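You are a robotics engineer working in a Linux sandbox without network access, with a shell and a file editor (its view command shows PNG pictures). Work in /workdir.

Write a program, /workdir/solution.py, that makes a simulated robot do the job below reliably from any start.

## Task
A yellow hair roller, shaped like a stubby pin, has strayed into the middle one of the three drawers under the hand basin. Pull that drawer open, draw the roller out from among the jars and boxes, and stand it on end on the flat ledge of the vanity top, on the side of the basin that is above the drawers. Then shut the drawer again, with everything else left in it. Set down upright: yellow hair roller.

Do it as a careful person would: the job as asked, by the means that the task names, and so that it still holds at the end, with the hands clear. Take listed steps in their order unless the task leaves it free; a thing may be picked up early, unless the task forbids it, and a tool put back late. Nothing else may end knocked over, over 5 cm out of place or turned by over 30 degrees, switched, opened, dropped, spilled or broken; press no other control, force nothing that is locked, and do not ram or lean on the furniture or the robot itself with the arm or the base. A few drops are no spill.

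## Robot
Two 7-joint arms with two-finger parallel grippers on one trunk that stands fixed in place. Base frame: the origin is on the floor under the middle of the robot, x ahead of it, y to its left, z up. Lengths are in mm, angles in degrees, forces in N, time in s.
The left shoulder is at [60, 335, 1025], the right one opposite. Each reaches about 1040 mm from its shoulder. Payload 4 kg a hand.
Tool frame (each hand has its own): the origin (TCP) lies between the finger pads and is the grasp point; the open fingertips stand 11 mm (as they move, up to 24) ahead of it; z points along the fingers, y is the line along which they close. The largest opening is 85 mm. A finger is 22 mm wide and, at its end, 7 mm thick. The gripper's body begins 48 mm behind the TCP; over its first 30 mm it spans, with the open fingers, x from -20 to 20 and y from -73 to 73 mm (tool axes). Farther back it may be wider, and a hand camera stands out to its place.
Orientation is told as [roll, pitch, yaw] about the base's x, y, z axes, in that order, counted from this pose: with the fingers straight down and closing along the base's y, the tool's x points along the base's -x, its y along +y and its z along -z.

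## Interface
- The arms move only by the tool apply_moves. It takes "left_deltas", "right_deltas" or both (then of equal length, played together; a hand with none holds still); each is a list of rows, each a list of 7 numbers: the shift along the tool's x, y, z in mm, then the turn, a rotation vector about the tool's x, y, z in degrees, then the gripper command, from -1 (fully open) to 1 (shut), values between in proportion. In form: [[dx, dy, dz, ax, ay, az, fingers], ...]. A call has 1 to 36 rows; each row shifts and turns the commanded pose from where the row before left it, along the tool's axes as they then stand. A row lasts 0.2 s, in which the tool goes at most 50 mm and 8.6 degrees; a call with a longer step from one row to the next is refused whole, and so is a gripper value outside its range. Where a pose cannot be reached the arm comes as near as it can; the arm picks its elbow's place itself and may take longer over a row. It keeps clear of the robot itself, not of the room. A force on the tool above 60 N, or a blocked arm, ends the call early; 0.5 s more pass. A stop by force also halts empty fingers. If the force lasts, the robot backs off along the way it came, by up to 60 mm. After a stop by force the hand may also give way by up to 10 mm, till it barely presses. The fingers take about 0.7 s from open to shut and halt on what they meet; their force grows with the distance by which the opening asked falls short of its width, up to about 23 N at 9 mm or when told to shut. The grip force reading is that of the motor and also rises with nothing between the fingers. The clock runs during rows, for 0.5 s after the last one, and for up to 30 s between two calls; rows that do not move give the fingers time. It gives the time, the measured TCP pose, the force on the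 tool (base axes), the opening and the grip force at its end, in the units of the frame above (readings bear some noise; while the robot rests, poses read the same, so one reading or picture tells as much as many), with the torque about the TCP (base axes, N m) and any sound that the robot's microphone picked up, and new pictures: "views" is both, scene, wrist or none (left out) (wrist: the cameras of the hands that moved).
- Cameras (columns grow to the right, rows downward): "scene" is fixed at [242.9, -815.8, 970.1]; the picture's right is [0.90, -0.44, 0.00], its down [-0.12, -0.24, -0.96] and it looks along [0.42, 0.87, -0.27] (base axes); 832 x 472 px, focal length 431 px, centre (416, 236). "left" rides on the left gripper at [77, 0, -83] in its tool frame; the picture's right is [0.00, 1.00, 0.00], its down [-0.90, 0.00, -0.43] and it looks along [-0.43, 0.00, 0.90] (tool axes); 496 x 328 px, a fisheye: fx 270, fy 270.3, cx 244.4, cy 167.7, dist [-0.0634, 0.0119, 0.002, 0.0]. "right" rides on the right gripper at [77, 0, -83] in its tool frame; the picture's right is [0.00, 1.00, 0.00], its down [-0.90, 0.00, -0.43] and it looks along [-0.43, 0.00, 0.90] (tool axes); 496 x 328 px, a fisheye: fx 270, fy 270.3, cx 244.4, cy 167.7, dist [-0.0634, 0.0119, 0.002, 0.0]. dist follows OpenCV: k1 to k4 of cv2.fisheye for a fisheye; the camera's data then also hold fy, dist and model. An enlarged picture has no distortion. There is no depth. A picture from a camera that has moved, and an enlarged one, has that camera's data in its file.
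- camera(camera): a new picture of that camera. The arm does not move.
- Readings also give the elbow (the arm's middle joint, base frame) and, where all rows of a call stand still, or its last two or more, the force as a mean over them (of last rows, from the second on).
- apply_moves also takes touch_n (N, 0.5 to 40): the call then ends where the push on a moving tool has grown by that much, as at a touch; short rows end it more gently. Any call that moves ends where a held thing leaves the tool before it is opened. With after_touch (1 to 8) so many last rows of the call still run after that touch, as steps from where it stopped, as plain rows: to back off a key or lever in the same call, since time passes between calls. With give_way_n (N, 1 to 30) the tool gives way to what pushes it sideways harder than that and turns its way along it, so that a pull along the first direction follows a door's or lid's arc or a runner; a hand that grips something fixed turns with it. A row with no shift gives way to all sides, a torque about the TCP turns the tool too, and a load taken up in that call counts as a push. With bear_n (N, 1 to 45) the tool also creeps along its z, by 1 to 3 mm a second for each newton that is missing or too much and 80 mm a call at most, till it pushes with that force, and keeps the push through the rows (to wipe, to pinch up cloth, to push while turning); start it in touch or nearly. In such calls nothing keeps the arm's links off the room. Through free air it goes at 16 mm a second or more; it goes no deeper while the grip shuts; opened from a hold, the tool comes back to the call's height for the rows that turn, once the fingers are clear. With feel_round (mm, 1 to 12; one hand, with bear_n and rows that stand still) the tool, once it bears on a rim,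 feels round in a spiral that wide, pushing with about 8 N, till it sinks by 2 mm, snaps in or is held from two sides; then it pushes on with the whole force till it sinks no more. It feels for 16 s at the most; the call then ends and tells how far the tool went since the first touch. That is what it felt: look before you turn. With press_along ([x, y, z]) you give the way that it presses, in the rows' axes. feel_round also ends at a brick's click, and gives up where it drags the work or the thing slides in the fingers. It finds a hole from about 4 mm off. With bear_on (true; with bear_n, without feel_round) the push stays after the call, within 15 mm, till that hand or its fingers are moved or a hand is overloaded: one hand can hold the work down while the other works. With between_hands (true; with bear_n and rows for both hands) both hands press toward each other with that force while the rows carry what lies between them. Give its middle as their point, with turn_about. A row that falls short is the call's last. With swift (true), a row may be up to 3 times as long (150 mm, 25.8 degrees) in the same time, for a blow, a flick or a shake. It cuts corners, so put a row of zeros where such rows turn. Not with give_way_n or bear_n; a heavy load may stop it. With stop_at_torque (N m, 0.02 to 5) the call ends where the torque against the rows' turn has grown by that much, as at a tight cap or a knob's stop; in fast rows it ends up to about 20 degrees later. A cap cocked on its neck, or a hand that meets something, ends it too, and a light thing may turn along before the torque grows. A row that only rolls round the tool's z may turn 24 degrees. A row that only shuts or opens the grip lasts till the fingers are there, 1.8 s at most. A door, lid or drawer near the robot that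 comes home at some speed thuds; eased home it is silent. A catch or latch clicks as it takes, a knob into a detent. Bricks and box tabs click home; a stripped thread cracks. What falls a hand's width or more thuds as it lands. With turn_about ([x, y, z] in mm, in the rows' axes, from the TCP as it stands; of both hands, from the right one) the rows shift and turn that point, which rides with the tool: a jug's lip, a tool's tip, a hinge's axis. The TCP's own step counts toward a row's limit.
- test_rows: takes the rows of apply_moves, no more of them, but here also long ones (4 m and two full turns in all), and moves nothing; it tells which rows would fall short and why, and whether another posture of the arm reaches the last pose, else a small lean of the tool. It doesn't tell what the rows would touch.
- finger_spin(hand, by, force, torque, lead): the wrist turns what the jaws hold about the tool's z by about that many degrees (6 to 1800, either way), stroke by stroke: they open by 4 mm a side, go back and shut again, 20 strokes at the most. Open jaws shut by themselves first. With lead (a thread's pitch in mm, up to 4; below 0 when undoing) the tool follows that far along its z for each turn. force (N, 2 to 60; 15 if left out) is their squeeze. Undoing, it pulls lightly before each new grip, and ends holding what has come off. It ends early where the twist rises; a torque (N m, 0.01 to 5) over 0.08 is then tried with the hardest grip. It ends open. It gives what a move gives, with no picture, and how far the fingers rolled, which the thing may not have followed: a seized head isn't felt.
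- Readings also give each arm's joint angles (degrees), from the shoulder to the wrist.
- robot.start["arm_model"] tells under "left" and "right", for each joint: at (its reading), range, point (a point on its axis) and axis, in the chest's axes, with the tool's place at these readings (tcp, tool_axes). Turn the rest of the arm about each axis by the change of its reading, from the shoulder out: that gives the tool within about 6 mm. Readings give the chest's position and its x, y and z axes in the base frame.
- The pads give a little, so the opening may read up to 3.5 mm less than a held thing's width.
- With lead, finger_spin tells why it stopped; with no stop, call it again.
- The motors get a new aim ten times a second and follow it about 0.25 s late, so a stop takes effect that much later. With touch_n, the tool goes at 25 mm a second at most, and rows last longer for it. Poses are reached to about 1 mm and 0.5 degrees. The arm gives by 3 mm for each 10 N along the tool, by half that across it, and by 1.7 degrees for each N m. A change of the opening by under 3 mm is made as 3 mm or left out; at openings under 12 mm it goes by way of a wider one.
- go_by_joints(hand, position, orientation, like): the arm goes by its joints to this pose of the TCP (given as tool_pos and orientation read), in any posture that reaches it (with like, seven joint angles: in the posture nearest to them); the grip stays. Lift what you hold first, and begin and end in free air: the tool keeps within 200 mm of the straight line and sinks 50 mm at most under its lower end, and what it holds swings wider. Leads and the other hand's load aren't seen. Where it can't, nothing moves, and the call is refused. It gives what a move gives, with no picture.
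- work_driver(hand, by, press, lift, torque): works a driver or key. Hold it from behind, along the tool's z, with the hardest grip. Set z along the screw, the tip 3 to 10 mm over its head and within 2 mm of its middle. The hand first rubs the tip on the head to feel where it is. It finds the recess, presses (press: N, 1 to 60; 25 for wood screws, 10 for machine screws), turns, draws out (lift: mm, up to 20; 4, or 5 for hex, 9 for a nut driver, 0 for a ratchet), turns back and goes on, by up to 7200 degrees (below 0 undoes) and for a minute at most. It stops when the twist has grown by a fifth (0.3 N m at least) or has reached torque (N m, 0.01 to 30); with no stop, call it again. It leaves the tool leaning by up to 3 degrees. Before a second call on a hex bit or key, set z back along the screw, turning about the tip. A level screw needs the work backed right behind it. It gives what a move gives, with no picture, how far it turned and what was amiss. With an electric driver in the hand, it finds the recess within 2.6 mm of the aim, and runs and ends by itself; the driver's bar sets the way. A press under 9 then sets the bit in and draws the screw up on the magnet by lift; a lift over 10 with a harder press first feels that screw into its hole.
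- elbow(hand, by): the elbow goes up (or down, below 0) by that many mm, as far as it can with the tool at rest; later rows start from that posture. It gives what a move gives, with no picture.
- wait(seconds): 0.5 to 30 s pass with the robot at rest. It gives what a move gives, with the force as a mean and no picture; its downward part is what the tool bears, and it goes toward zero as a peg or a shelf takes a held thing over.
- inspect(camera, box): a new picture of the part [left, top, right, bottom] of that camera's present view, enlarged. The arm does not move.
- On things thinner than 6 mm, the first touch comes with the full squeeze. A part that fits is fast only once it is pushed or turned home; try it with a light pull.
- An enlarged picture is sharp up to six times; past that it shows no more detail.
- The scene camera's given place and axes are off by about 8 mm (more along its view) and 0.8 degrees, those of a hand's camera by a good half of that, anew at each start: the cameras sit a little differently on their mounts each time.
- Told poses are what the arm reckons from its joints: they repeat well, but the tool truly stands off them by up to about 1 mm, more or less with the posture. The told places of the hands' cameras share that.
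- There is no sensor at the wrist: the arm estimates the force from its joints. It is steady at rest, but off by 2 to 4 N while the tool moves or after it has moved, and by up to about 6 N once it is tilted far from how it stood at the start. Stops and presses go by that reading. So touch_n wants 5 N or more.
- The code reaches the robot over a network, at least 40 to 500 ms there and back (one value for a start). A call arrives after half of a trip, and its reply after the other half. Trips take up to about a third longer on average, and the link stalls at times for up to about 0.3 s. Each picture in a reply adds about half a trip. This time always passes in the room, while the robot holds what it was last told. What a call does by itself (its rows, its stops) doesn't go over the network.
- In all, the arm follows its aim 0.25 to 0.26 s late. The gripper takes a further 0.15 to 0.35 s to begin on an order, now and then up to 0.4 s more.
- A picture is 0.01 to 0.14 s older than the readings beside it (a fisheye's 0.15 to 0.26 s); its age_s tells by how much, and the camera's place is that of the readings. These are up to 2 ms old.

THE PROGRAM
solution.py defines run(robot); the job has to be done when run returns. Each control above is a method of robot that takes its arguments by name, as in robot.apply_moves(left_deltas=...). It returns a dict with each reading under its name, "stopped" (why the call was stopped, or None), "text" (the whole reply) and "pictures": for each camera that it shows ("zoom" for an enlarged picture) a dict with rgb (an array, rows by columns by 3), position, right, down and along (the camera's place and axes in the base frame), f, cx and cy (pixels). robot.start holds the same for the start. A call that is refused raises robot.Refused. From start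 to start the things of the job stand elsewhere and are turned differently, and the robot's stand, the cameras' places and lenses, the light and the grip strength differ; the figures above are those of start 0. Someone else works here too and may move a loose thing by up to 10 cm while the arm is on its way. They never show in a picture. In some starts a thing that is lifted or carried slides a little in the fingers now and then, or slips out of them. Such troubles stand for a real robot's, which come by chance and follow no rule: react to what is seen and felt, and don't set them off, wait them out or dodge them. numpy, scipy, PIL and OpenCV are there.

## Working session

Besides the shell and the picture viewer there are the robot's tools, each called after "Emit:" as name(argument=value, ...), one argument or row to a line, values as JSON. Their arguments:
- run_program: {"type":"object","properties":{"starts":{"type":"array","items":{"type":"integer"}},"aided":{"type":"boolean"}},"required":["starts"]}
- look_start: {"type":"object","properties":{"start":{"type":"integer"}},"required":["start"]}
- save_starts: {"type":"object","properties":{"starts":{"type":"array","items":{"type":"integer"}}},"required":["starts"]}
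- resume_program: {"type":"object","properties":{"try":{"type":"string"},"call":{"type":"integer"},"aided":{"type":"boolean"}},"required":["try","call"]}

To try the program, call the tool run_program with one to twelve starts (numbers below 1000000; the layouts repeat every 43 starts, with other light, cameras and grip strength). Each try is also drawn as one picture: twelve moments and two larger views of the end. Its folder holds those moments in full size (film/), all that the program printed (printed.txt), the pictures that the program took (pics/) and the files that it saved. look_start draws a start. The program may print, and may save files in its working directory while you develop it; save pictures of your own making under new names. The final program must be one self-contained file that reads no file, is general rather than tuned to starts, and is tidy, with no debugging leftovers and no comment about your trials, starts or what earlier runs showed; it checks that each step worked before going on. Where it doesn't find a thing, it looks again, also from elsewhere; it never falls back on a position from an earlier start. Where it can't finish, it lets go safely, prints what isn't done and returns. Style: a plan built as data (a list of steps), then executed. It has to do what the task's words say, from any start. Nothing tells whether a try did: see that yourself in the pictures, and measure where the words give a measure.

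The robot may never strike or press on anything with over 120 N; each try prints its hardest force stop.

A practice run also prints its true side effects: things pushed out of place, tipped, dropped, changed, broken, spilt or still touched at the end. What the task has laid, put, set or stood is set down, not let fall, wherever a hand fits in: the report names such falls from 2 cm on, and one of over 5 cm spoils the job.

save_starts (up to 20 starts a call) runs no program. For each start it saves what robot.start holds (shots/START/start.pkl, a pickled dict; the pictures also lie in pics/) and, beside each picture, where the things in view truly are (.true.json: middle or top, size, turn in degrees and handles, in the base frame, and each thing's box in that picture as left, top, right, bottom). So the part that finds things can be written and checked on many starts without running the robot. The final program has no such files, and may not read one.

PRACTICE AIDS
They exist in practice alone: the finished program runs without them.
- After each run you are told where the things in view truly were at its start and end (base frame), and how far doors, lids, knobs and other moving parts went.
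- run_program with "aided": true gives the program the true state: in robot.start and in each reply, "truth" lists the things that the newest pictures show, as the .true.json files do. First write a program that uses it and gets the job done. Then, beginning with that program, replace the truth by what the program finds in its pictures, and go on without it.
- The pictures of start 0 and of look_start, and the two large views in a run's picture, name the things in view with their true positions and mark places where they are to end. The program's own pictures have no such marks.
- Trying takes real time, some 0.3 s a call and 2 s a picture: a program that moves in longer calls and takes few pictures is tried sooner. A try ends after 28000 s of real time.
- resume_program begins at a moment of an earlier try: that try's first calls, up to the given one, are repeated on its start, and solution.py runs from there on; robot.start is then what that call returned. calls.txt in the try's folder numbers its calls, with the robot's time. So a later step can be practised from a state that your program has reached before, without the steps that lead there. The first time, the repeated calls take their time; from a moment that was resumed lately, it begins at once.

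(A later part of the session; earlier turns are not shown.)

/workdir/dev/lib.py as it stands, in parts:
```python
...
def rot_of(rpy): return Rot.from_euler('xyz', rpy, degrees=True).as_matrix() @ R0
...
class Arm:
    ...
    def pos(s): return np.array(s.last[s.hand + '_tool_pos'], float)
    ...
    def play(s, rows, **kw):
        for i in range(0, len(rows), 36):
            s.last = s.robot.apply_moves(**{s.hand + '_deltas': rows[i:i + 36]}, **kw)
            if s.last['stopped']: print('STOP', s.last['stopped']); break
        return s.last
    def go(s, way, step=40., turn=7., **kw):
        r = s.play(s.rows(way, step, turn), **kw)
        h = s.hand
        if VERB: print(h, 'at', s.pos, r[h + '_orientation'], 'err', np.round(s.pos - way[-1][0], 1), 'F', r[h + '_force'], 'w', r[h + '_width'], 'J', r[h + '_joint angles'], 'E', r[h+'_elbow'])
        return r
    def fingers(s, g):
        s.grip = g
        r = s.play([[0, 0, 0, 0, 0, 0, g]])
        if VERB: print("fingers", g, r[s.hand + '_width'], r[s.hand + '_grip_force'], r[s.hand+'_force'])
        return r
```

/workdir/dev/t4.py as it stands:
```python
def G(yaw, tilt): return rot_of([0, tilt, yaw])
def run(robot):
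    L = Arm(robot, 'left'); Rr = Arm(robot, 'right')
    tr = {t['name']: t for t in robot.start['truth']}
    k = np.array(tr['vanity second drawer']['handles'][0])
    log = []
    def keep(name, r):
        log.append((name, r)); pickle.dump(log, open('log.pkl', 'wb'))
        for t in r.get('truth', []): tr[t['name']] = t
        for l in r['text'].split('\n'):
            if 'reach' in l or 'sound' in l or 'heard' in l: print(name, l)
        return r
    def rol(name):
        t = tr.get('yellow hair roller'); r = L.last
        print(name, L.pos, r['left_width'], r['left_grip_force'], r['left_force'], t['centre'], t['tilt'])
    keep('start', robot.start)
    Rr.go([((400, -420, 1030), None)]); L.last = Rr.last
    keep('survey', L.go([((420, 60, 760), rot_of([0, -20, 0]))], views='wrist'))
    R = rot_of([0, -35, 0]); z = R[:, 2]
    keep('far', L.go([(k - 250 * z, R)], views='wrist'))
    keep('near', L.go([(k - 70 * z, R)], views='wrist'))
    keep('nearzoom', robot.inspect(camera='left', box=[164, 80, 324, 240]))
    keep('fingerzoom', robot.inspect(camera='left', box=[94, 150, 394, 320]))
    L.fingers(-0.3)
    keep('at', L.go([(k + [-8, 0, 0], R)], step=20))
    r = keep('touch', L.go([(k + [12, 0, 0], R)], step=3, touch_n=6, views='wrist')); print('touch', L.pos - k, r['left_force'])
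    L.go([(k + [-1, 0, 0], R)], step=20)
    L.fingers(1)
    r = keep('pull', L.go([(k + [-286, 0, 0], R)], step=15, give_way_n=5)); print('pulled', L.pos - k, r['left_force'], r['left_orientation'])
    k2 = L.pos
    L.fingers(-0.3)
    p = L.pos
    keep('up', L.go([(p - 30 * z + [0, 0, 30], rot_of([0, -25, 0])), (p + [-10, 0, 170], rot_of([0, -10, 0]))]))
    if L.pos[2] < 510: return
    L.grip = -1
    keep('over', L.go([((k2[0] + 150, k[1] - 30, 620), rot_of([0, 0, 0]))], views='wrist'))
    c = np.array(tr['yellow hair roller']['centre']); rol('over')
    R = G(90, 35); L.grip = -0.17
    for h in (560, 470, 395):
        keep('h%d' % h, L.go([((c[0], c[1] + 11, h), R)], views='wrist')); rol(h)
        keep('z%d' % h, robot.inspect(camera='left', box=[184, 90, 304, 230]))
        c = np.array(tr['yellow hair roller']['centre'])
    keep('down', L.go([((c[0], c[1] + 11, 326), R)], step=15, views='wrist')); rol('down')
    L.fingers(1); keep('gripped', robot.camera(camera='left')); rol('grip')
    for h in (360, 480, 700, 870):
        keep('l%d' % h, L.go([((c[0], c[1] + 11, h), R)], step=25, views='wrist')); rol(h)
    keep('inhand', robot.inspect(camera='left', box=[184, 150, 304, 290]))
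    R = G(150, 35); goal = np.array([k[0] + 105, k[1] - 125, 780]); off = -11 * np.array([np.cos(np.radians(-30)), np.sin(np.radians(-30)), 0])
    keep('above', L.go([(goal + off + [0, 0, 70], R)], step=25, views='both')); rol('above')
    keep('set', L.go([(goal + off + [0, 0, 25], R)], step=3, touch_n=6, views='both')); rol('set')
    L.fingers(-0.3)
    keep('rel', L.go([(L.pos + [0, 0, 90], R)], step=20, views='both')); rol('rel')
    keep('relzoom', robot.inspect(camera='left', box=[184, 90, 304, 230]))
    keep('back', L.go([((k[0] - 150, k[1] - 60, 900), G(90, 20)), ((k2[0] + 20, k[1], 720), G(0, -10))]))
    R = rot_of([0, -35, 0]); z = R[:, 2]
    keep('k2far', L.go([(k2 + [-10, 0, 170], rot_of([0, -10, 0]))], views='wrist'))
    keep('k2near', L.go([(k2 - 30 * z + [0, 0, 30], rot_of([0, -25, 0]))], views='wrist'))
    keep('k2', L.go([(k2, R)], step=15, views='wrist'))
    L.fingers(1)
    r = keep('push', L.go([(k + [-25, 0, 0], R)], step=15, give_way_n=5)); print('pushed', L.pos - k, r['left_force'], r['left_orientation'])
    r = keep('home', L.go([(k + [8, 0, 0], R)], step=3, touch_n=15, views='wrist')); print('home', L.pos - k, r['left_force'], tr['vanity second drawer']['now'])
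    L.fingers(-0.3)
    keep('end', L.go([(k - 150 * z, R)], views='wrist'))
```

Emit:
run_program(
  starts=[0,1],
  aided=true,
)

```text
start 0: the program ran to its end; ended at 88 s after 43 calls; force stops 5, the hardest at 78 N; side effects: none; picture: runs/007_start0/film.png
truly, at the start (base frame, mm): vanity second drawer middle [813.0, 7.0, 344.0], slid to 0.0 (shut 0.0, open 288.0); vanity top top [881.0, -123.0, 780.0], turned -90.0 degrees
truly, at the end (base frame, mm): vanity second drawer middle [813.0, 7.0, 344.0], slid to 0.0 (shut 0.0, open 288.0); yellow hair roller middle [788.0, -124.0, 318.0], turned -48.0 degrees; vanity top top [881.0, -123.0, 780.0], turned -90.0 degrees; vanity top drawer middle [802.0, 7.0, 541.0], slid to 0.0 (shut 0.0, open 288.0); cotton buds middle [739.0, -8.0, 310.0], turned -90.0 degrees; dental floss middle [852.0, 16.0, 507.0], turned -90.0 degrees; cotton buds middle [812.0, -10.0, 310.0], turned -87.0 degrees; rose soap middle [864.0, 107.0, 510.0], turned -89.0 degrees; vanity door middle [682.0, 359.0, 372.0], turned to 0.0 degrees (shut 0.0, open 92.0); vanity lowest drawer middle [813.0, 7.0, 135.0], slid to 0.0 (shut 0.0, open 288.0)
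truly, parts that move: vanity second drawer slides from 0 (shut) to 288 (open) mm: 0 at the start, 0 to 142.3 on the way, 0 at the end; vanity top drawer slides from 0 (shut) to 288 (open) mm: 0 at the start, 0 to 0 on the way, 0 at the end; vanity door turns from 0 (shut) to 92 (open) degrees: 0 at the start, 0 to 0 on the way, 0 at the end; vanity lowest drawer slides from 0 (shut) to 288 (open) mm: 0 at the start, 0 to 0 on the way, 0 at the end
ts limit at 69 N (the readings are from after the stop); the commanded pose is now the measured one
470 [629.  -74.5 600.4] 50.5 0.0 [-1.7, 1.0, -2.3] [646.0, -124.0, 318.0] 0
STOP stopped in row 5 (left hand): the force on the tool passed its limit at 78 N (the readings are from after the stop); the commanded pose is now the measured one
395 [ 615.6 -100.   544.3] 50.5 0.0 [0.9, -1.3, 0.2] [646.0, -124.0, 318.0] 0
STOP stopped in row 8 (left hand): the force on the tool passed its limit at 64 N (the readings are from after the stop); the commanded pose is now the measured one
down [ 609.7 -110.   466.4] 49.7 0.1 [-0.3, 0.0, -0.4] [646.0, -124.0, 318.0] 0
grip [ 608.1 -108.6  466.7] 0.0 18.2 [1.9, 0.0, 0.1] [646.0, -124.0, 318.0] 0
STOP stopped in row 4 (left hand): the arm was blocked (hand on something outside); the commanded pose is now the measured one
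l360 left hand out of reach, approached as far as the arm can: row 4 (row 4: joint 4 at its end (1 is at the shoulder); short by 19.0 mm and 4.0 degrees)
360 [ 614.6 -120.4  414.4] 0.0 18.4 [0.5, 0.7, -0.9] [646.0, -124.0, 318.0] 0
STOP stopped in row 3 (left hand): the arm was blocked (hand on something outside); the commanded pose is now the measured one
480 [ 613.1 -119.3  452.5] 0.0 18.5 [-2.4, 0.0, -0.9] [646.0, -124.0, 318.0] 0
STOP stopped in row 5 (left hand): the arm was blocked; the commanded pose is now the measured one
700 [ 592.9 -116.2  517.4] 0.0 18.8 [-1.1, -1.1, -2.1] [646.0, -124.0, 318.0] 0
STOP stopped in row 14 (left hand): the arm was blocked (hand on something outside); the commanded pose is now the measured one
870 [ 595.  -107.3  711.6] 0.0 18.4 [0.7, -0.2, -6.7] [646.0, -124.0, 318.0] 0
STOP stopped in row 8 (left hand): the arm was blocked (hand on something outside); the commanded pose is now the measured one
above [ 639.3 -109.4  696.3] 0.0 18.2 [-1.5, 0.8, -0.4] [646.0, -124.0, 318.0] 0
STOP stopped in row 4 (left hand): the force on the tool changed by as much as was asked; the commanded pose now lies on the row's line, as far along as the tool got
set [ 640.5 -108.7  695.5] 0.0 18.6 [-1.3, 2.3, -2.5] [646.0, -124.0, 318.0] 0
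rel [ 627.8 -107.3  769. ] 54.0 0.0 [-8.4, 0.3, -14.9] [646.0, -124.0, 318.0] 0
pushed [-27.2  -0.3   0.5] [-2.4, -1.4, 1.4] [0.4, -35.0, -0.2]
STOP stopped in row 12 (left hand): the force on the tool changed by as much as was asked; the commanded pose now lies on the row's line, as far along as the tool got
home [-1.1 -0.3  0.4] [1.8, -1.9, 2.0] 0.0

start 1: the program ran to its end; ended at 84 s after 43 calls; force stops 0; side effects: none; picture: runs/007_start1/film.png
truly, at the start (base frame, mm): vanity second drawer middle [913.0, 57.0, 344.0], slid to 0.0 (shut 0.0, open 288.0); vanity top top [981.0, -73.0, 780.0], turned -90.0 degrees
truly, at the end (base frame, mm): vanity second drawer middle [913.0, 57.0, 344.0], slid to 0.0 (shut 0.0, open 288.0); vanity top top [981.0, -73.0, 780.0], turned -90.0 degrees; vanity top drawer middle [902.0, 57.0, 541.0], slid to 0.0 (shut 0.0, open 288.0); vanity door middle [782.0, 409.0, 372.0], turned to 0.0 degrees (shut 0.0, open 92.0); vanity lowest drawer middle [913.0, 57.0, 135.0], slid to 0.0 (shut 0.0, open 288.0)
truly, parts that move: vanity second drawer slides from 0 (shut) to 288 (open) mm: 0 at the start, 0 to 186.9 on the way, 0 at the end; vanity top drawer slides from 0 (shut) to 288 (open) mm: 0 at the start, 0 to 0 on the way, 0 at the end; vanity door turns from 0 (shut) to 92 (open) degrees: 0 at the start, 0 to 0 on the way, 0 at the end; vanity lowest drawer slides from 0 (shut) to 288 (open) mm: 0 at the start, 0 to 0 on the way, 0 at the end; brown hair clip jaw turns from 0 (shut) to 40 (open) degrees: -0 at the start, -0 to -0 on the way, -0 at the end; basin mixer lever turns from 0 (shut) to 26 (open) degrees: -0 at the start, -0 to -0 on the way, -0 at the end
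s was asked; the commanded pose now lies on the row's line, as far along as the tool got
touch [ 6.6 -0.5 -0.7] [-1.4, -0.8, 2.2]
STOP stopped in row 15 (left hand): the arm was blocked (hand on something outside); the commanded pose is now the measured one
pulled [-187.4    1.1    1.5] [-1.8, -2.1, -1.1] [-0.1, -34.9, 0.6]
over [711.7  27.4 620. ] 85.1 0.0 [1.0, 0.4, 0.3] [700.0, -64.0, 318.0] 0
h560 left hand out of reach, approached as far as the arm can: row 3 (row 3: joint 4 at its end (1 is at the shoulder); short by 5.0 mm and 3.0 degrees)
560 [708.3  14.1 611.1] 50.4 0.0 [1.1, -0.7, -0.6] [700.0, -64.0, 318.0] 0
h470 left hand out of reach, approached as far as the arm can: row 1 (row 1: joint 4 at its end (1 is at the shoulder); short by 7.0 mm and 3.0 degrees)
470 [705.8  11.2 604. ] 50.4 0.1 [-0.5, -2.1, 0.0] [700.0, -64.0, 318.0] 0
h395 left hand out of reach, approached as far as the arm can: row 1 (row 1: joint 4 at its end (1 is at the shoulder); short by 10.0 mm and 3.0 degrees)
395 [704.3   8.8 595.5] 50.4 0.0 [-0.3, -0.4, 0.4] [700.0, -64.0, 318.0] 0
down left hand out of reach, approached as far as the arm can: row 2 (row 2: joint 4 at its end (1 is at the shoulder); short by 15.0 mm and 4.0 degrees)
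down [702.3   6.8 580.8] 50.4 0.1 [1.4, -1.7, 0.1] [700.0, -64.0, 318.0] 0
grip [702.1   6.7 580.5] 0.0 19.4 [1.4, -1.8, 0.2] [700.0, -64.0, 318.0] 0
l360 left hand out of reach, approached as far as the arm can: row 1 (row 1: joint 4 at its end (1 is at the shoulder); short by 12.0 mm and 3.0 degrees)
360 [701.7   4.7 570.9] 0.0 19.4 [0.4, -1.6, -0.8] [700.0, -64.0, 318.0] 0
l480 left hand out of reach, approached as far as the arm can: row 2 (row 2: joint 4 at its end (1 is at the shoulder); short by 7.0 mm and 3.0 degrees)
480 [699.   -3.4 557.3] 0.0 18.8 [-0.4, -2.6, -0.1] [700.0, -64.0, 318.0] 0
700 [699.3 -52.7 699.1] 0.0 19.0 [0.0, -2.2, -0.2] [700.0, -64.0, 318.0] 0
870 [699.7 -54.2 871.1] 0.0 19.4 [-2.3, -2.3, 0.1] [700.0, -64.0, 318.0] 0
above [844.2 -62.3 849.4] 0.0 19.3 [-0.2, -1.7, 0.8] [700.0, -64.0, 318.0] 0
set [844.1 -62.1 806. ] 0.0 19.2 [-2.3, -1.8, 2.2] [700.0, -64.0, 318.0] 0
rel [844.2 -63.3 895.3] 55.3 0.0 [1.6, -0.5, 0.1] [700.0, -64.0, 318.0] 0
pushed [-27.1   0.2   1.8] [-7.8, -2.6, 7.2] [-0.2, -35.9, -0.2]
STOP stopped in row 11 (left hand): the force on the tool changed by as much as was asked; the commanded pose now lies on the row's line, as far along as the tool got
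home [-0.4  0.5  1.6] [-2.7, -2.6, 4.1] -0.0
```

```bash
cd /workdir; python3 - <<'EOF'
import pickle
for s in (0,1):
    d=dict(pickle.load(open(f'runs/007_start{s}/log.pkl','rb')))
    for n in ('survey','far','near','touch','pull','up','k2','push','home'):
        r=d[n]; print(s,n,r['clock'],r['left_tool_pos'],r['left_joint angles'],r['left_elbow'],r['left_force'],r['left_width'],str(r['stopped'])[:40])
    print([l for l in d['pull']['text'].split('\n') if not l.startswith(('left_','right_','chest'))])
    print([l for l in d['home']['text'].split('\n') if not l.startswith(('left_','right_','chest'))])
print(d['home'].keys())
EOF
```

```text
0 survey 4.4 [420.0, 60.5, 760.1] [52.7, 39.8, 8.7, 121.6, 60.2, 10.3, 74.3] [228.0, 118.1, 1348.0] [0.8, 1.4, 1.0] 85.3 None
0 far 6.9 [504.7, 6.1, 576.0] [81.8, 85.3, 45.0, 104.6, 34.3, -18.5, 66.5] [127.0, -84.0, 1055.1] [0.1, 0.8, 0.0] 85.3 None
0 near 8.9 [607.1, 7.2, 427.5] [64.7, 102.7, 40.7, 72.8, 36.3, -9.5, 65.3] [241.0, -38.0, 928.0] [-1.6, -0.4, -0.3] 85.3 None
0 touch 16.2 [654.9, 7.8, 369.9] [52.5, 108.6, 32.3, 52.2, 43.2, 2.7, 69.4] [307.1, 17.9, 888.2] [0.7, 0.7, -1.0] 55.1 stopped in row 7 (left hand): the force 
0 pull 23.1 [504.8, 6.8, 371.0] [78.7, 110.7, 39.6, 78.0, 6.5, -11.4, 79.5] [142.9, -53.0, 872.0] [-0.5, -0.1, -1.3] 30.8 stopped in row 11 (left hand): the arm w
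0 up 26.6 [494.3, 6.6, 541.0] [38.3, 73.5, -2.9, 88.7, 42.3, 13.4, 100.2] [380.1, 84.0, 1145.0] [0.8, 0.7, 0.4] 55.6 None
0 k2 75.6 [504.6, 8.8, 371.0] [78.5, 110.5, 39.4, 78.1, 7.4, -11.2, 78.8] [145.0, -53.1, 874.0] [0.1, 0.7, 0.5] 55.6 None
0 push 79.9 [620.8, 6.7, 371.5] [59.4, 108.8, 36.9, 59.9, 19.4, -2.5, 84.7] [268.1, -8.2, 886.0] [-2.4, -1.4, 1.4] 30.8 None
0 home 83.1 [646.9, 6.7, 371.4] [54.8, 108.8, 35.0, 54.8, 22.3, 0.0, 86.6] [293.8, 9.2, 886.0] [1.8, -1.9, 2.0] 30.8 stopped in row 12 (left hand): the force
['clock: 23.1', "left hand out of reach, approached as far as the arm can: row 11 (row 11: the arm would meet the robot's body; short by 9.0 mm and 0.0 degrees)", "left joints allow a turn about the tool's z of: [0.0, -360.0]", 'the left forearm leant on something, up to 7 N', 'stops so far: 1', 'stopped in row 11 (left hand): the arm was blocked (hand on something outside); the commanded pose is now the measured one']
['clock: 83.1', "left joints allow a turn about the tool's z of: [240.0, -360.0]", 'hardest press of base, trunk or arm so far: 35 N', 'stops so far: 11, the hardest at 78 N', "stopped in row 12 (left hand): the force on the tool changed by as much as was asked; the commanded pose now lies on the row's line, as far along as the tool got"]
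1 survey 4.8 [419.8, 59.8, 759.8] [51.8, 39.8, 7.3, 121.7, 63.9, 10.7, 71.2] [231.1, 121.0, 1348.0] [0.0, -0.8, 2.2] 85.1 None
1 far 7.3 [604.6, 57.3, 575.5] [66.5, 85.5, 46.1, 97.0, 40.9, -21.3, 70.9] [233.9, -52.0, 1053.1] [-0.5, -0.9, 0.9] 85.1 None
1 near 9.2 [709.0, 57.4, 428.6] [46.7, 101.8, 34.8, 59.5, 49.8, -4.9, 69.1] [345.8, 35.0, 935.0] [-0.1, -1.8, 2.2] 85.1 None
1 touch 15.8 [754.6, 56.5, 370.3] [29.5, 111.1, 6.5, 31.1, 58.0, 14.5, 92.5] [404.0, 141.8, 873.2] [-1.4, -0.8, 2.2] 55.6 stopped in row 7 (left hand): the force 
1 pull 22.3 [560.6, 58.1, 372.5] [73.5, 114.8, 48.4, 77.6, 26.0, -18.9, 58.4] [175.2, -32.1, 843.8] [-1.8, -2.1, -1.1] 31.1 stopped in row 15 (left hand): the arm w
1 up 27.1 [550.8, 57.9, 542.1] [19.9, 76.5, -19.9, 85.2, 70.0, 24.8, 90.9] [445.9, 196.0, 1124.9] [-1.8, -2.6, 0.4] 55.6 None
1 k2 72.8 [561.2, 58.5, 373.1] [22.3, 106.0, -25.0, 75.9, 141.6, 49.0, 30.0] [436.8, 182.2, 910.9] [1.2, -3.4, 0.8] 55.3 None
1 push 77.8 [720.9, 57.2, 372.8] [22.3, 108.9, -18.3, 43.9, 115.0, 25.7, 60.2] [431.0, 184.1, 891.0] [-7.8, -2.6, 7.2] 31.1 None
1 home 80.8 [747.6, 57.5, 372.6] [21.9, 111.7, -21.4, 33.9, 100.7, 24.5, 79.2] [426.1, 188.8, 872.0] [-2.7, -2.6, 4.1] 31.1 stopped in row 11 (left hand): the force
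['clock: 22.3', "left joints allow a turn about the tool's z of: [0.0, -360.0]", 'stops so far: 1', 'stopped in row 15 (left hand): the arm was blocked (hand on something outside); the commanded pose is now the measured one']
['clock: 80.8', "left joints allow a turn about the tool's z of: [90.0, -270.0]", 'stops so far: 1', "stopped in row 11 (left hand): the force on the tool changed by as much as was asked; the commanded pose now lies on the row's line, as far along as the tool got"]
dict_keys(['stopped', 'text', 'clock', 'left_tool_pos', 'left_orientation', 'left_force', 'left_moment', 'left_width', 'left_grip_force', 'left_joint angles', 'left_elbow', 'right_tool_pos', 'right_orientation', 'right_force', 'right_moment', 'right_width', 'right_grip_force', 'right_joint angles', 'right_elbow', "left joints allow a turn about the tool's z of", 'chest position', 'chest axes', 'stops so far', 'stopped in row 11 (left hand)', 'truth', 'pictures'])
```

```bash
cd /workdir; python3 - <<'EOF'
import re
s=open('dev/t4.py').read()
s=s.replace("""            if 'reach' in l or 'sound' in l or 'heard' in l: print(name, l)
""","""            if 'reach' in l or 'sound' in l or 'heard' in l or 'leant' in l: print(name, l)
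        if 'out of reach' in r['text'] or (r['stopped'] and name not in ('touch','set','home')): raise SystemExit
""")
s=s.replace("""    keep('survey', L.go([((420, 60, 760), rot_of([0, -20, 0]))], views='wrist'))
""","""    L.last = keep('gbj', robot.go_by_joints(hand='left', position=[420, 60, 760], orientation=[0, -25, 0], like=[15, 45, -25, 120, 130, 25, 40]))
    keep('survey', robot.camera(camera='left'))
""")
s=s.replace("def run(robot):","def run(robot):\n    try: run2(robot)\n    except SystemExit: print('ABORT')\ndef run2(robot):")
open('dev/t4.py','w').write(s)
s=open('dev/lib.py').read().replace("print('STOP', s.last['stopped'])","print('STOP', s.last['stopped'][:70])")
open('dev/lib.py','w').write(s)
EOF
cat dev/lib.py dev/t4.py > solution.py
```

```text
(no output)
```

Emit:
run_program(
  starts=[0,1],
  aided=true,
)

```text
start 0: the program ran to its end; ended at 94 s after 44 calls; force stops 0; side effects: none; picture: runs/008_start0/film.png
truly, at the start (base frame, mm): vanity second drawer middle [813.0, 7.0, 344.0], slid to 0.0 (shut 0.0, open 288.0); vanity top top [881.0, -123.0, 780.0], turned -90.0 degrees
truly, at the end (base frame, mm): vanity second drawer middle [813.0, 7.0, 344.0], slid to 0.0 (shut 0.0, open 288.0); yellow hair roller middle [752.0, -119.0, 808.0], turned 11.0 degrees; vanity top top [881.0, -123.0, 780.0], turned -90.0 degrees; vanity top drawer middle [802.0, 7.0, 541.0], slid to 0.0 (shut 0.0, open 288.0); vanity door middle [682.0, 359.0, 372.0], turned to 0.0 degrees (shut 0.0, open 92.0); vanity lowest drawer middle [813.0, 7.0, 135.0], slid to 0.0 (shut 0.0, open 288.0)
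truly, parts that move: vanity second drawer slides from 0 (shut) to 288 (open) mm: 0 at the start, 0 to 284.9 on the way, 0 at the end; vanity top drawer slides from 0 (shut) to 288 (open) mm: 0 at the start, 0 to 0 on the way, 0 at the end; vanity door turns from 0 (shut) to 92 (open) degrees: 0 at the start, 0 to 0 on the way, 0 at the end; vanity lowest drawer slides from 0 (shut) to 288 (open) mm: 0 at the start, 0 to 0 on the way, 0 at the end; basin mixer lever turns from 0 (shut) to 26 (open) degrees: -0 at the start, -0 to -0 on the way, -0 at the end
touch [ 6.9 -0.3 -0.7] [-5.1, -0.1, 0.6]
pulled [-281.1   -0.3    0.9] [5.1, 4.3, 2.1] [0.7, -35.3, 0.6]
over [516.9 -22.9 618.1] 85.3 0.1 [0.8, 0.0, -0.6] [503.0, -124.0, 318.0] 0
560 [ 504.7 -112.8  561.8] 50.5 0.1 [-0.3, 0.1, -0.8] [503.0, -124.0, 318.0] 0
470 [ 501.6 -113.7  468.7] 50.5 0.1 [0.8, -1.4, -0.8] [503.0, -124.0, 318.0] 0
395 [ 504.  -113.1  395.6] 50.5 0.1 [-0.4, -0.8, -0.3] [503.0, -124.0, 318.0] 0
down [ 502.  -113.2  326.5] 50.5 0.1 [0.5, -0.6, -2.4] [503.0, -124.0, 318.0] 0
grip [ 502.3 -113.5  326.3] 28.1 22.5 [0.2, -1.1, -1.0] [502.0, -125.0, 319.0] 0
360 [ 503.2 -112.4  359.8] 28.1 22.5 [-0.3, 0.4, -1.9] [503.0, -123.0, 352.0] 1
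480 [ 502.3 -113.3  480.2] 28.1 22.7 [1.4, -0.4, -0.8] [502.0, -124.0, 472.0] 0
700 [ 503.2 -112.8  699.2] 28.1 23.3 [-0.6, -0.4, -2.9] [503.0, -124.0, 691.0] 0
870 [ 503.6 -113.4  871.2] 28.1 22.4 [0.4, -0.5, -2.9] [503.0, -124.0, 863.0] 0
above [ 743.9 -113.5  849.2] 28.1 22.8 [0.4, 1.2, 0.5] [753.0, -119.0, 841.0] 1
STOP stopped in row 15 (left hand): the force on the tool changed by as muc
set [ 742.8 -113.5  816.3] 28.1 22.9 [0.8, 1.6, 1.1] [752.0, -119.0, 809.0] 0
rel [ 743.2 -113.5  906.7] 55.6 0.1 [0.7, 1.0, -0.9] [752.0, -119.0, 808.0] 0
pushed [-28.7  -0.2   0.5] [-6.7, 0.9, 3.3] [1.1, -35.2, -0.7]
STOP stopped in row 13 (left hand): the force on the tool changed by as muc
home [ 3.9 -0.2  0.6] [-1.9, 0.5, 5.8] -0.0

start 1: the program ran to its end; ended at 97 s after 44 calls; force stops 0; side effects: none; picture: runs/008_start1/film.png
truly, at the start (base frame, mm): vanity second drawer middle [913.0, 57.0, 344.0], slid to 0.0 (shut 0.0, open 288.0); vanity top top [981.0, -73.0, 780.0], turned -90.0 degrees
truly, at the end (base frame, mm): vanity second drawer middle [913.0, 57.0, 344.0], slid to 0.0 (shut 0.0, open 288.0); yellow hair roller middle [854.0, -68.0, 808.0], turned -125.0 degrees; vanity top top [981.0, -73.0, 780.0], turned -90.0 degrees; vanity top drawer middle [902.0, 57.0, 541.0], slid to 0.0 (shut 0.0, open 288.0); vanity door middle [782.0, 409.0, 372.0], turned to 0.0 degrees (shut 0.0, open 92.0); vanity lowest drawer middle [913.0, 57.0, 135.0], slid to 0.0 (shut 0.0, open 288.0)
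truly, parts that move: vanity second drawer slides from 0 (shut) to 288 (open) mm: 0 at the start, 0 to 281.3 on the way, 0 at the end; vanity top drawer slides from 0 (shut) to 288 (open) mm: 0 at the start, 0 to 0 on the way, 0 at the end; vanity door turns from 0 (shut) to 92 (open) degrees: 0 at the start, 0 to 0 on the way, 0 at the end; vanity lowest drawer slides from 0 (shut) to 288 (open) mm: 0 at the start, 0 to 0 on the way, 0 at the end; basin mixer lever turns from 0 (shut) to 26 (open) degrees: -0 at the start, -0 to -0 on the way, -0 at the end
STOP stopped in row 7 (left hand): the force on the tool changed by as much
touch [ 6.8  0.3 -0.8] [-0.8, -2.3, 1.0]
pulled [-282.4   -0.3    1.1] [4.6, 1.5, 1.4] [-1.7, -36.6, 0.2]
over [615.5  26.3 620. ] 85.1 0.0 [0.2, 0.0, 1.8] [606.0, -64.0, 318.0] 0
560 [606.2 -52.8 559.8] 50.4 0.0 [-0.3, -3.0, 1.0] [606.0, -64.0, 318.0] 0
470 [606.3 -53.5 470. ] 50.4 0.1 [0.6, -0.5, -0.8] [606.0, -64.0, 318.0] 0
395 [606.1 -53.3 394.9] 50.4 0.1 [1.6, -3.4, 0.2] [606.0, -64.0, 318.0] 0
down [605.6 -52.6 325.9] 50.4 0.0 [-0.1, -0.7, -1.2] [606.0, -64.0, 318.0] 0
grip [605.5 -52.4 325.7] 28.1 25.0 [-0.5, -0.7, -0.9] [605.0, -64.0, 319.0] 0
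360 [605.9 -52.3 360.4] 28.1 25.1 [1.8, -0.6, -0.5] [606.0, -64.0, 353.0] 0
480 [606.5 -54.6 479.6] 28.1 24.9 [-0.1, -1.9, -0.7] [607.0, -66.0, 472.0] 1
700 [606.4 -52.8 699.6] 28.1 24.5 [0.9, -1.6, -0.2] [607.0, -65.0, 692.0] 1
870 [605.9 -53.3 871.5] 28.1 24.9 [-0.2, -0.2, -0.4] [607.0, -65.0, 864.0] 0
above [843.8 -60.5 848.3] 28.1 24.9 [1.0, 0.3, -0.1] [855.0, -67.0, 842.0] 1
STOP stopped in row 15 (left hand): the force on the tool changed by as muc
set [843.7 -62.  815.1] 28.1 24.5 [0.9, -0.8, 1.5] [854.0, -68.0, 809.0] 0
rel [844.5 -62.8 905.6] 55.6 0.2 [2.2, -2.1, 0.4] [854.0, -68.0, 808.0] 0
pushed [-26.5   1.    1.6] [-3.4, 0.1, 4.8] [0.3, -34.9, -0.5]
STOP stopped in row 11 (left hand): the force on the tool changed by as muc
home heard: thud
home [-0.8  1.1  1.2] [-2.1, -0.4, 4.9] -0.0
```

```bash
cd /workdir; cat > dev/js.py <<'EOF'
import pickle,sys,numpy as np
for f in sys.argv[1:]:
    for n,r in pickle.load(open(f+'/log.pkl','rb')):
        if 'left_joint angles' in r: print(n,r['clock'],*[[int(round(v)) for v in r[k]] for k in ('left_tool_pos','left_joint angles','left_elbow')])
EOF
python3 dev/js.py runs/008_start0 runs/008_start1
```

```text
start 0.0 [528, 128, 993] [4, 34, -34, 76, 19, 76, 142] [290, 321, 1377]
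gbj 8.0 [420, 60, 760] [26, 46, -32, 124, 97, 41, 42] [333, 201, 1318]
far 10.7 [504, 7, 576] [34, 78, -23, 103, 124, 51, 23] [404, 106, 1118]
near 12.8 [608, 6, 428] [32, 97, -16, 71, 124, 37, 34] [419, 116, 977]
at 17.7 [641, 7, 371] [31, 106, -15, 55, 120, 31, 42] [409, 124, 911]
touch 19.9 [655, 7, 370] [31, 107, -15, 51, 115, 29, 48] [409, 127, 906]
pull 27.8 [367, 7, 372] [49, 107, -22, 88, 130, 61, 5] [328, 29, 905]
up 31.8 [354, 5, 541] [34, 76, -26, 107, 106, 33, 34] [400, 105, 1127]
over 34.0 [517, -23, 618] [15, 80, -48, 74, 64, 55, 104] [461, 230, 1104]
h560 38.0 [505, -113, 562] [8, 88, -40, 81, 43, 8, 39] [477, 275, 1047]
h470 40.2 [502, -114, 469] [9, 100, -41, 71, 46, 8, 44] [471, 272, 956]
h395 42.4 [504, -113, 396] [9, 112, -48, 58, 48, 13, 53] [449, 279, 872]
down 45.0 [502, -113, 326] [11, 124, -59, 43, 48, 19, 66] [408, 273, 795]
l360 48.7 [503, -112, 360] [9, 118, -52, 52, 48, 15, 59] [431, 279, 833]
l480 50.7 [502, -113, 480] [9, 98, -41, 72, 44, 8, 45] [473, 272, 968]
l700 53.6 [503, -113, 699] [5, 72, -46, 90, 41, 16, 34] [459, 300, 1156]
l870 56.2 [504, -113, 871] [0, 58, -58, 88, 32, 33, 34] [412, 335, 1255]
above 59.7 [744, -114, 849] [28, 59, -13, 58, 24, 30, -19] [380, 163, 1241]
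set 63.9 [743, -114, 816] [29, 61, -11, 60, 24, 25, -20] [385, 156, 1228]
rel 67.6 [743, -114, 907] [28, 56, -14, 55, 22, 37, -17] [368, 171, 1264]
back 74.0 [387, 7, 720] [25, 54, -37, 110, 72, 39, 68] [370, 194, 1275]
k2far 75.8 [358, 7, 541] [35, 76, -25, 107, 106, 32, 34] [397, 101, 1130]
k2near 77.7 [350, 6, 427] [43, 97, -25, 99, 129, 54, 9] [371, 50, 979]
k2 79.5 [367, 7, 372] [49, 107, -22, 88, 133, 61, 4] [331, 32, 904]
push 86.2 [619, 7, 372] [36, 104, -9, 59, 118, 31, 36] [395, 97, 921]
home 89.9 [652, 7, 372] [34, 106, -8, 52, 111, 27, 44] [398, 107, 912]
end 93.2 [562, 9, 494] [36, 87, -13, 88, 127, 40, 22] [405, 90, 1051]
start 0.0 [519, 160, 1001] [-5, 33, -43, 79, 22, 77, 141] [284, 356, 1380]
gbj 8.2 [420, 60, 760] [27, 46, -32, 124, 96, 41, 42] [332, 200, 1319]
far 10.8 [605, 56, 575] [23, 77, -20, 95, 128, 42, 33] [440, 177, 1120]
near 12.8 [708, 57, 430] [23, 99, -14, 58, 118, 26, 50] [445, 171, 964]
at 17.1 [740, 57, 372] [24, 110, -15, 36, 98, 23, 75] [423, 176, 879]
touch 19.6 [755, 57, 370] [23, 113, -19, 30, 92, 23, 86] [421, 185, 865]
pull 27.2 [466, 57, 372] [33, 107, -19, 88, 146, 59, 9] [402, 116, 906]
up 31.6 [453, 56, 540] [30, 73, -12, 101, 97, 17, 51] [410, 133, 1150]
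over 34.0 [616, 26, 620] [11, 82, -46, 58, 56, 60, 123] [470, 256, 1085]
h560 37.8 [606, -53, 560] [0, 93, -48, 64, 31, 26, 64] [480, 338, 1006]
h470 39.9 [606, -54, 470] [2, 105, -50, 53, 32, 27, 72] [468, 325, 922]
h395 41.6 [606, -53, 395] [5, 116, -56, 37, 30, 32, 82] [440, 302, 846]
down 44.5 [606, -53, 326] [17, 126, -56, 9, 13, 42, 98] [390, 237, 781]
l360 48.4 [606, -52, 360] [10, 119, -50, 28, 16, 34, 92] [427, 275, 826]
l480 51.1 [606, -55, 480] [4, 102, -43, 54, 17, 26, 80] [473, 311, 946]
l700 54.6 [606, -53, 700] [0, 75, -43, 73, 14, 30, 68] [465, 335, 1138]
l870 56.9 [606, -53, 872] [-1, 59, -46, 72, 9, 44, 62] [416, 342, 1248]
above 61.1 [844, -60, 848] [24, 69, -8, 35, 6, 41, 2] [423, 178, 1175]
set 65.1 [844, -62, 815] [24, 72, -7, 36, 6, 38, 3] [427, 175, 1159]
rel 69.6 [844, -63, 906] [24, 68, -7, 28, 5, 50, 3] [417, 176, 1186]
back 75.8 [484, 58, 720] [20, 52, -25, 104, 56, 30, 96] [372, 223, 1286]
k2far 77.6 [458, 58, 542] [42, 72, 6, 101, 73, 1, 66] [359, 65, 1158]
k2near 79.7 [447, 55, 427] [81, 103, 42, 99, 32, -29, 60] [133, -73, 928]
k2 83.6 [466, 57, 372] [75, 108, 29, 88, -19, -22, 112] [167, -55, 894]
push 90.2 [722, 58, 373] [41, 109, 30, 44, 5, 3, 118] [363, 75, 883]
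home 93.1 [747, 58, 372] [37, 111, 29, 36, 7, 8, 120] [377, 100, 871]
end 96.9 [661, 56, 491] [51, 91, 30, 78, 7, -11, 116] [331, 8, 1015]
```

```bash
cd /workdir; python3 - <<'EOF'
import pickle,numpy as np,cv2
from PIL import Image
d=dict(pickle.load(open('runs/008_start1/log.pkl','rb')))
def P(n):
    p=d[n]['pictures']; im=(p.get('zoom') or p['left'])['rgb']
    return cv2.resize(im,(int(im.shape[1]*280/im.shape[0]),280),interpolation=cv2.INTER_AREA)
rows=[np.hstack([P(n) for n in r]) for r in (('survey','h470','z470','z395'),('gripped','above','inhand','relzoom'),('rel','k2far','nearzoom','fingerzoom'))]
w=max(r.shape[1] for r in rows)
Image.fromarray(np.vstack([np.pad(r,((0,0),(0,w-r.shape[1]),(0,0))) for r in rows])).save('/tmp/m.png')
EOF
```

```text
(no output)
```

View /tmp/m.png

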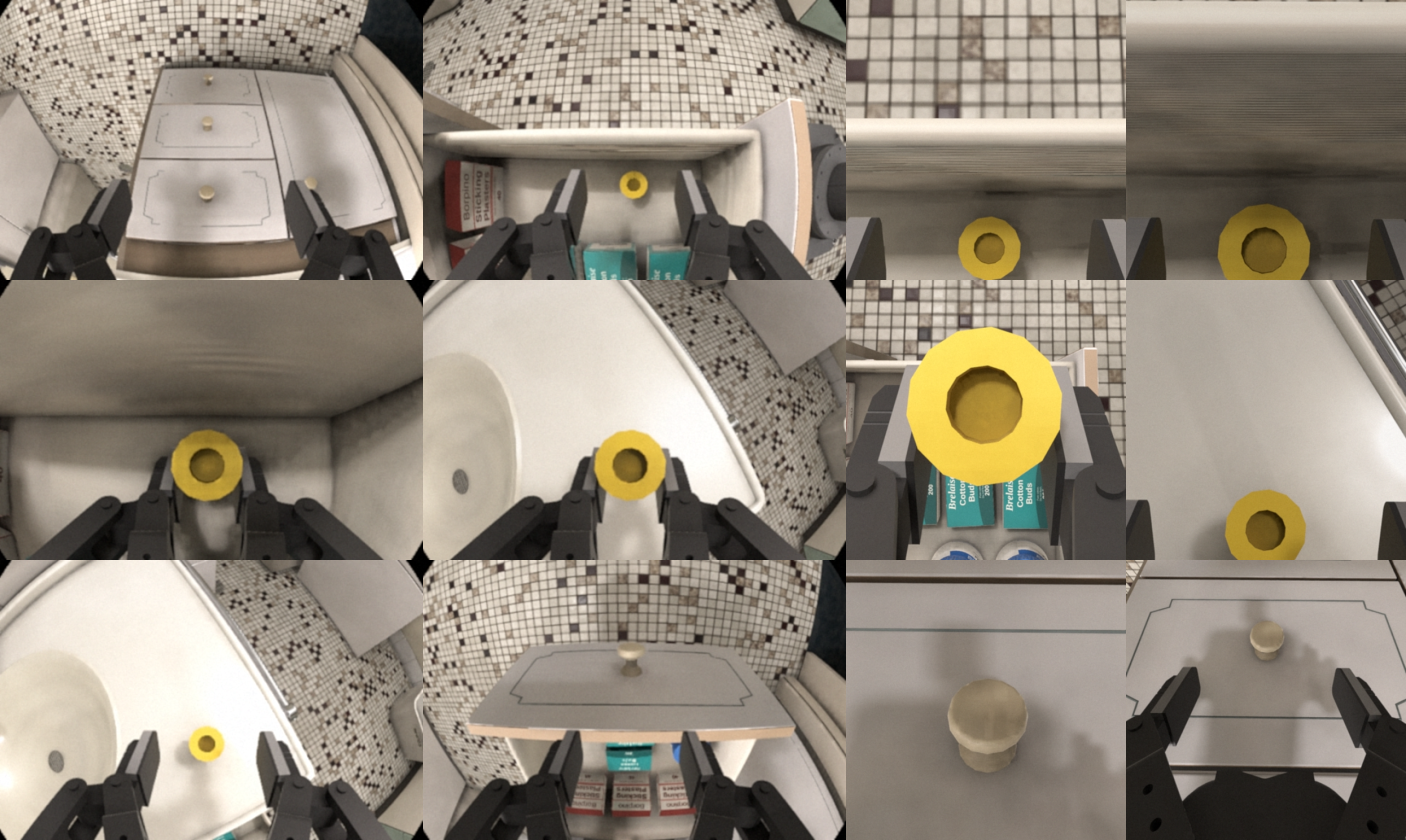

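```bash
cd /workdir; python3 - <<'EOF'
s=open('dev/t4.py').read()
s=s.replace("""        print(name, L.pos, r['left_width'], r['left_grip_force'], r['left_force'], t['centre'], t['tilt'])
""","""        open('rol.txt','a').write(str((name, L.pos.tolist(), r['left_width'], r['left_grip_force'], r['left_force'], t['centre'], t['tilt']))+'\\n')
""")
s=s.replace("; print('touch', L.pos - k, r['left_force'])","").replace("; print('pulled', L.pos - k, r['left_force'], r['left_orientation'])","").replace("; print('pushed', L.pos - k, r['left_force'], r['left_orientation'])","").replace("; print('home', L.pos - k, r['left_force'], tr['vanity second drawer']['now'])","")
s=s.replace("""name not in ('touch','set','home')): raise SystemExit""","""name not in ('touch','set','home')):
            print(name, r['stopped'], r['left_tool_pos'], r['left_width'])
            log.append(('a1', robot.camera(camera='left'))); robot.wait(seconds=2)
            log.append(('a2', robot.camera(camera='left'))); log.append(('a3', robot.camera(camera='scene'))); pickle.dump(log, open('log.pkl', 'wb'))
            raise SystemExit""")
s=s.replace("rot_of([0, -10, 0])","rot_of([0, -20, 0])")
s=s.replace("""    keep('back', L.go([((k[0] - 150, k[1] - 60, 900), G(90, 20)), ((k2[0] + 20, k[1], 720), G(0, -10))]))
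""","""    keep('back', L.go([((k[0] - 150, k[1] - 60, 900), G(90, 20)), ((440, 60, 800), G(0, -10))]))
    L.last = keep('gbj2', robot.go_by_joints(hand='left', position=[420, 60, 760], orientation=[0, -25, 0], like=[15, 45, -25, 120, 130, 25, 40]))
    keep('survey2', robot.camera(camera='left'))
""")
s=s.replace("L.go([(k + [8, 0, 0], R)], step=3, touch_n=15","L.go([(k + [8, 0, 0], R)], step=1.5, touch_n=15")
s=s.replace("box=[184, 90, 304, 230]","box=[184, 150, 304, 270]")
s=s.replace("    L.fingers(-0.3)\n    keep('at'","    L.fingers(-0.3)\n    keep('half', robot.camera(camera='left'))\n    keep('at'")
open('dev/t4.py','w').write(s)
s=open('dev/lib.py').read().replace("print('STOP', s.last['stopped'][:70]); ","")
open('dev/lib.py','w').write(s)
EOF
cat dev/lib.py dev/t4.py > solution.py
```

```text
(no output)
```

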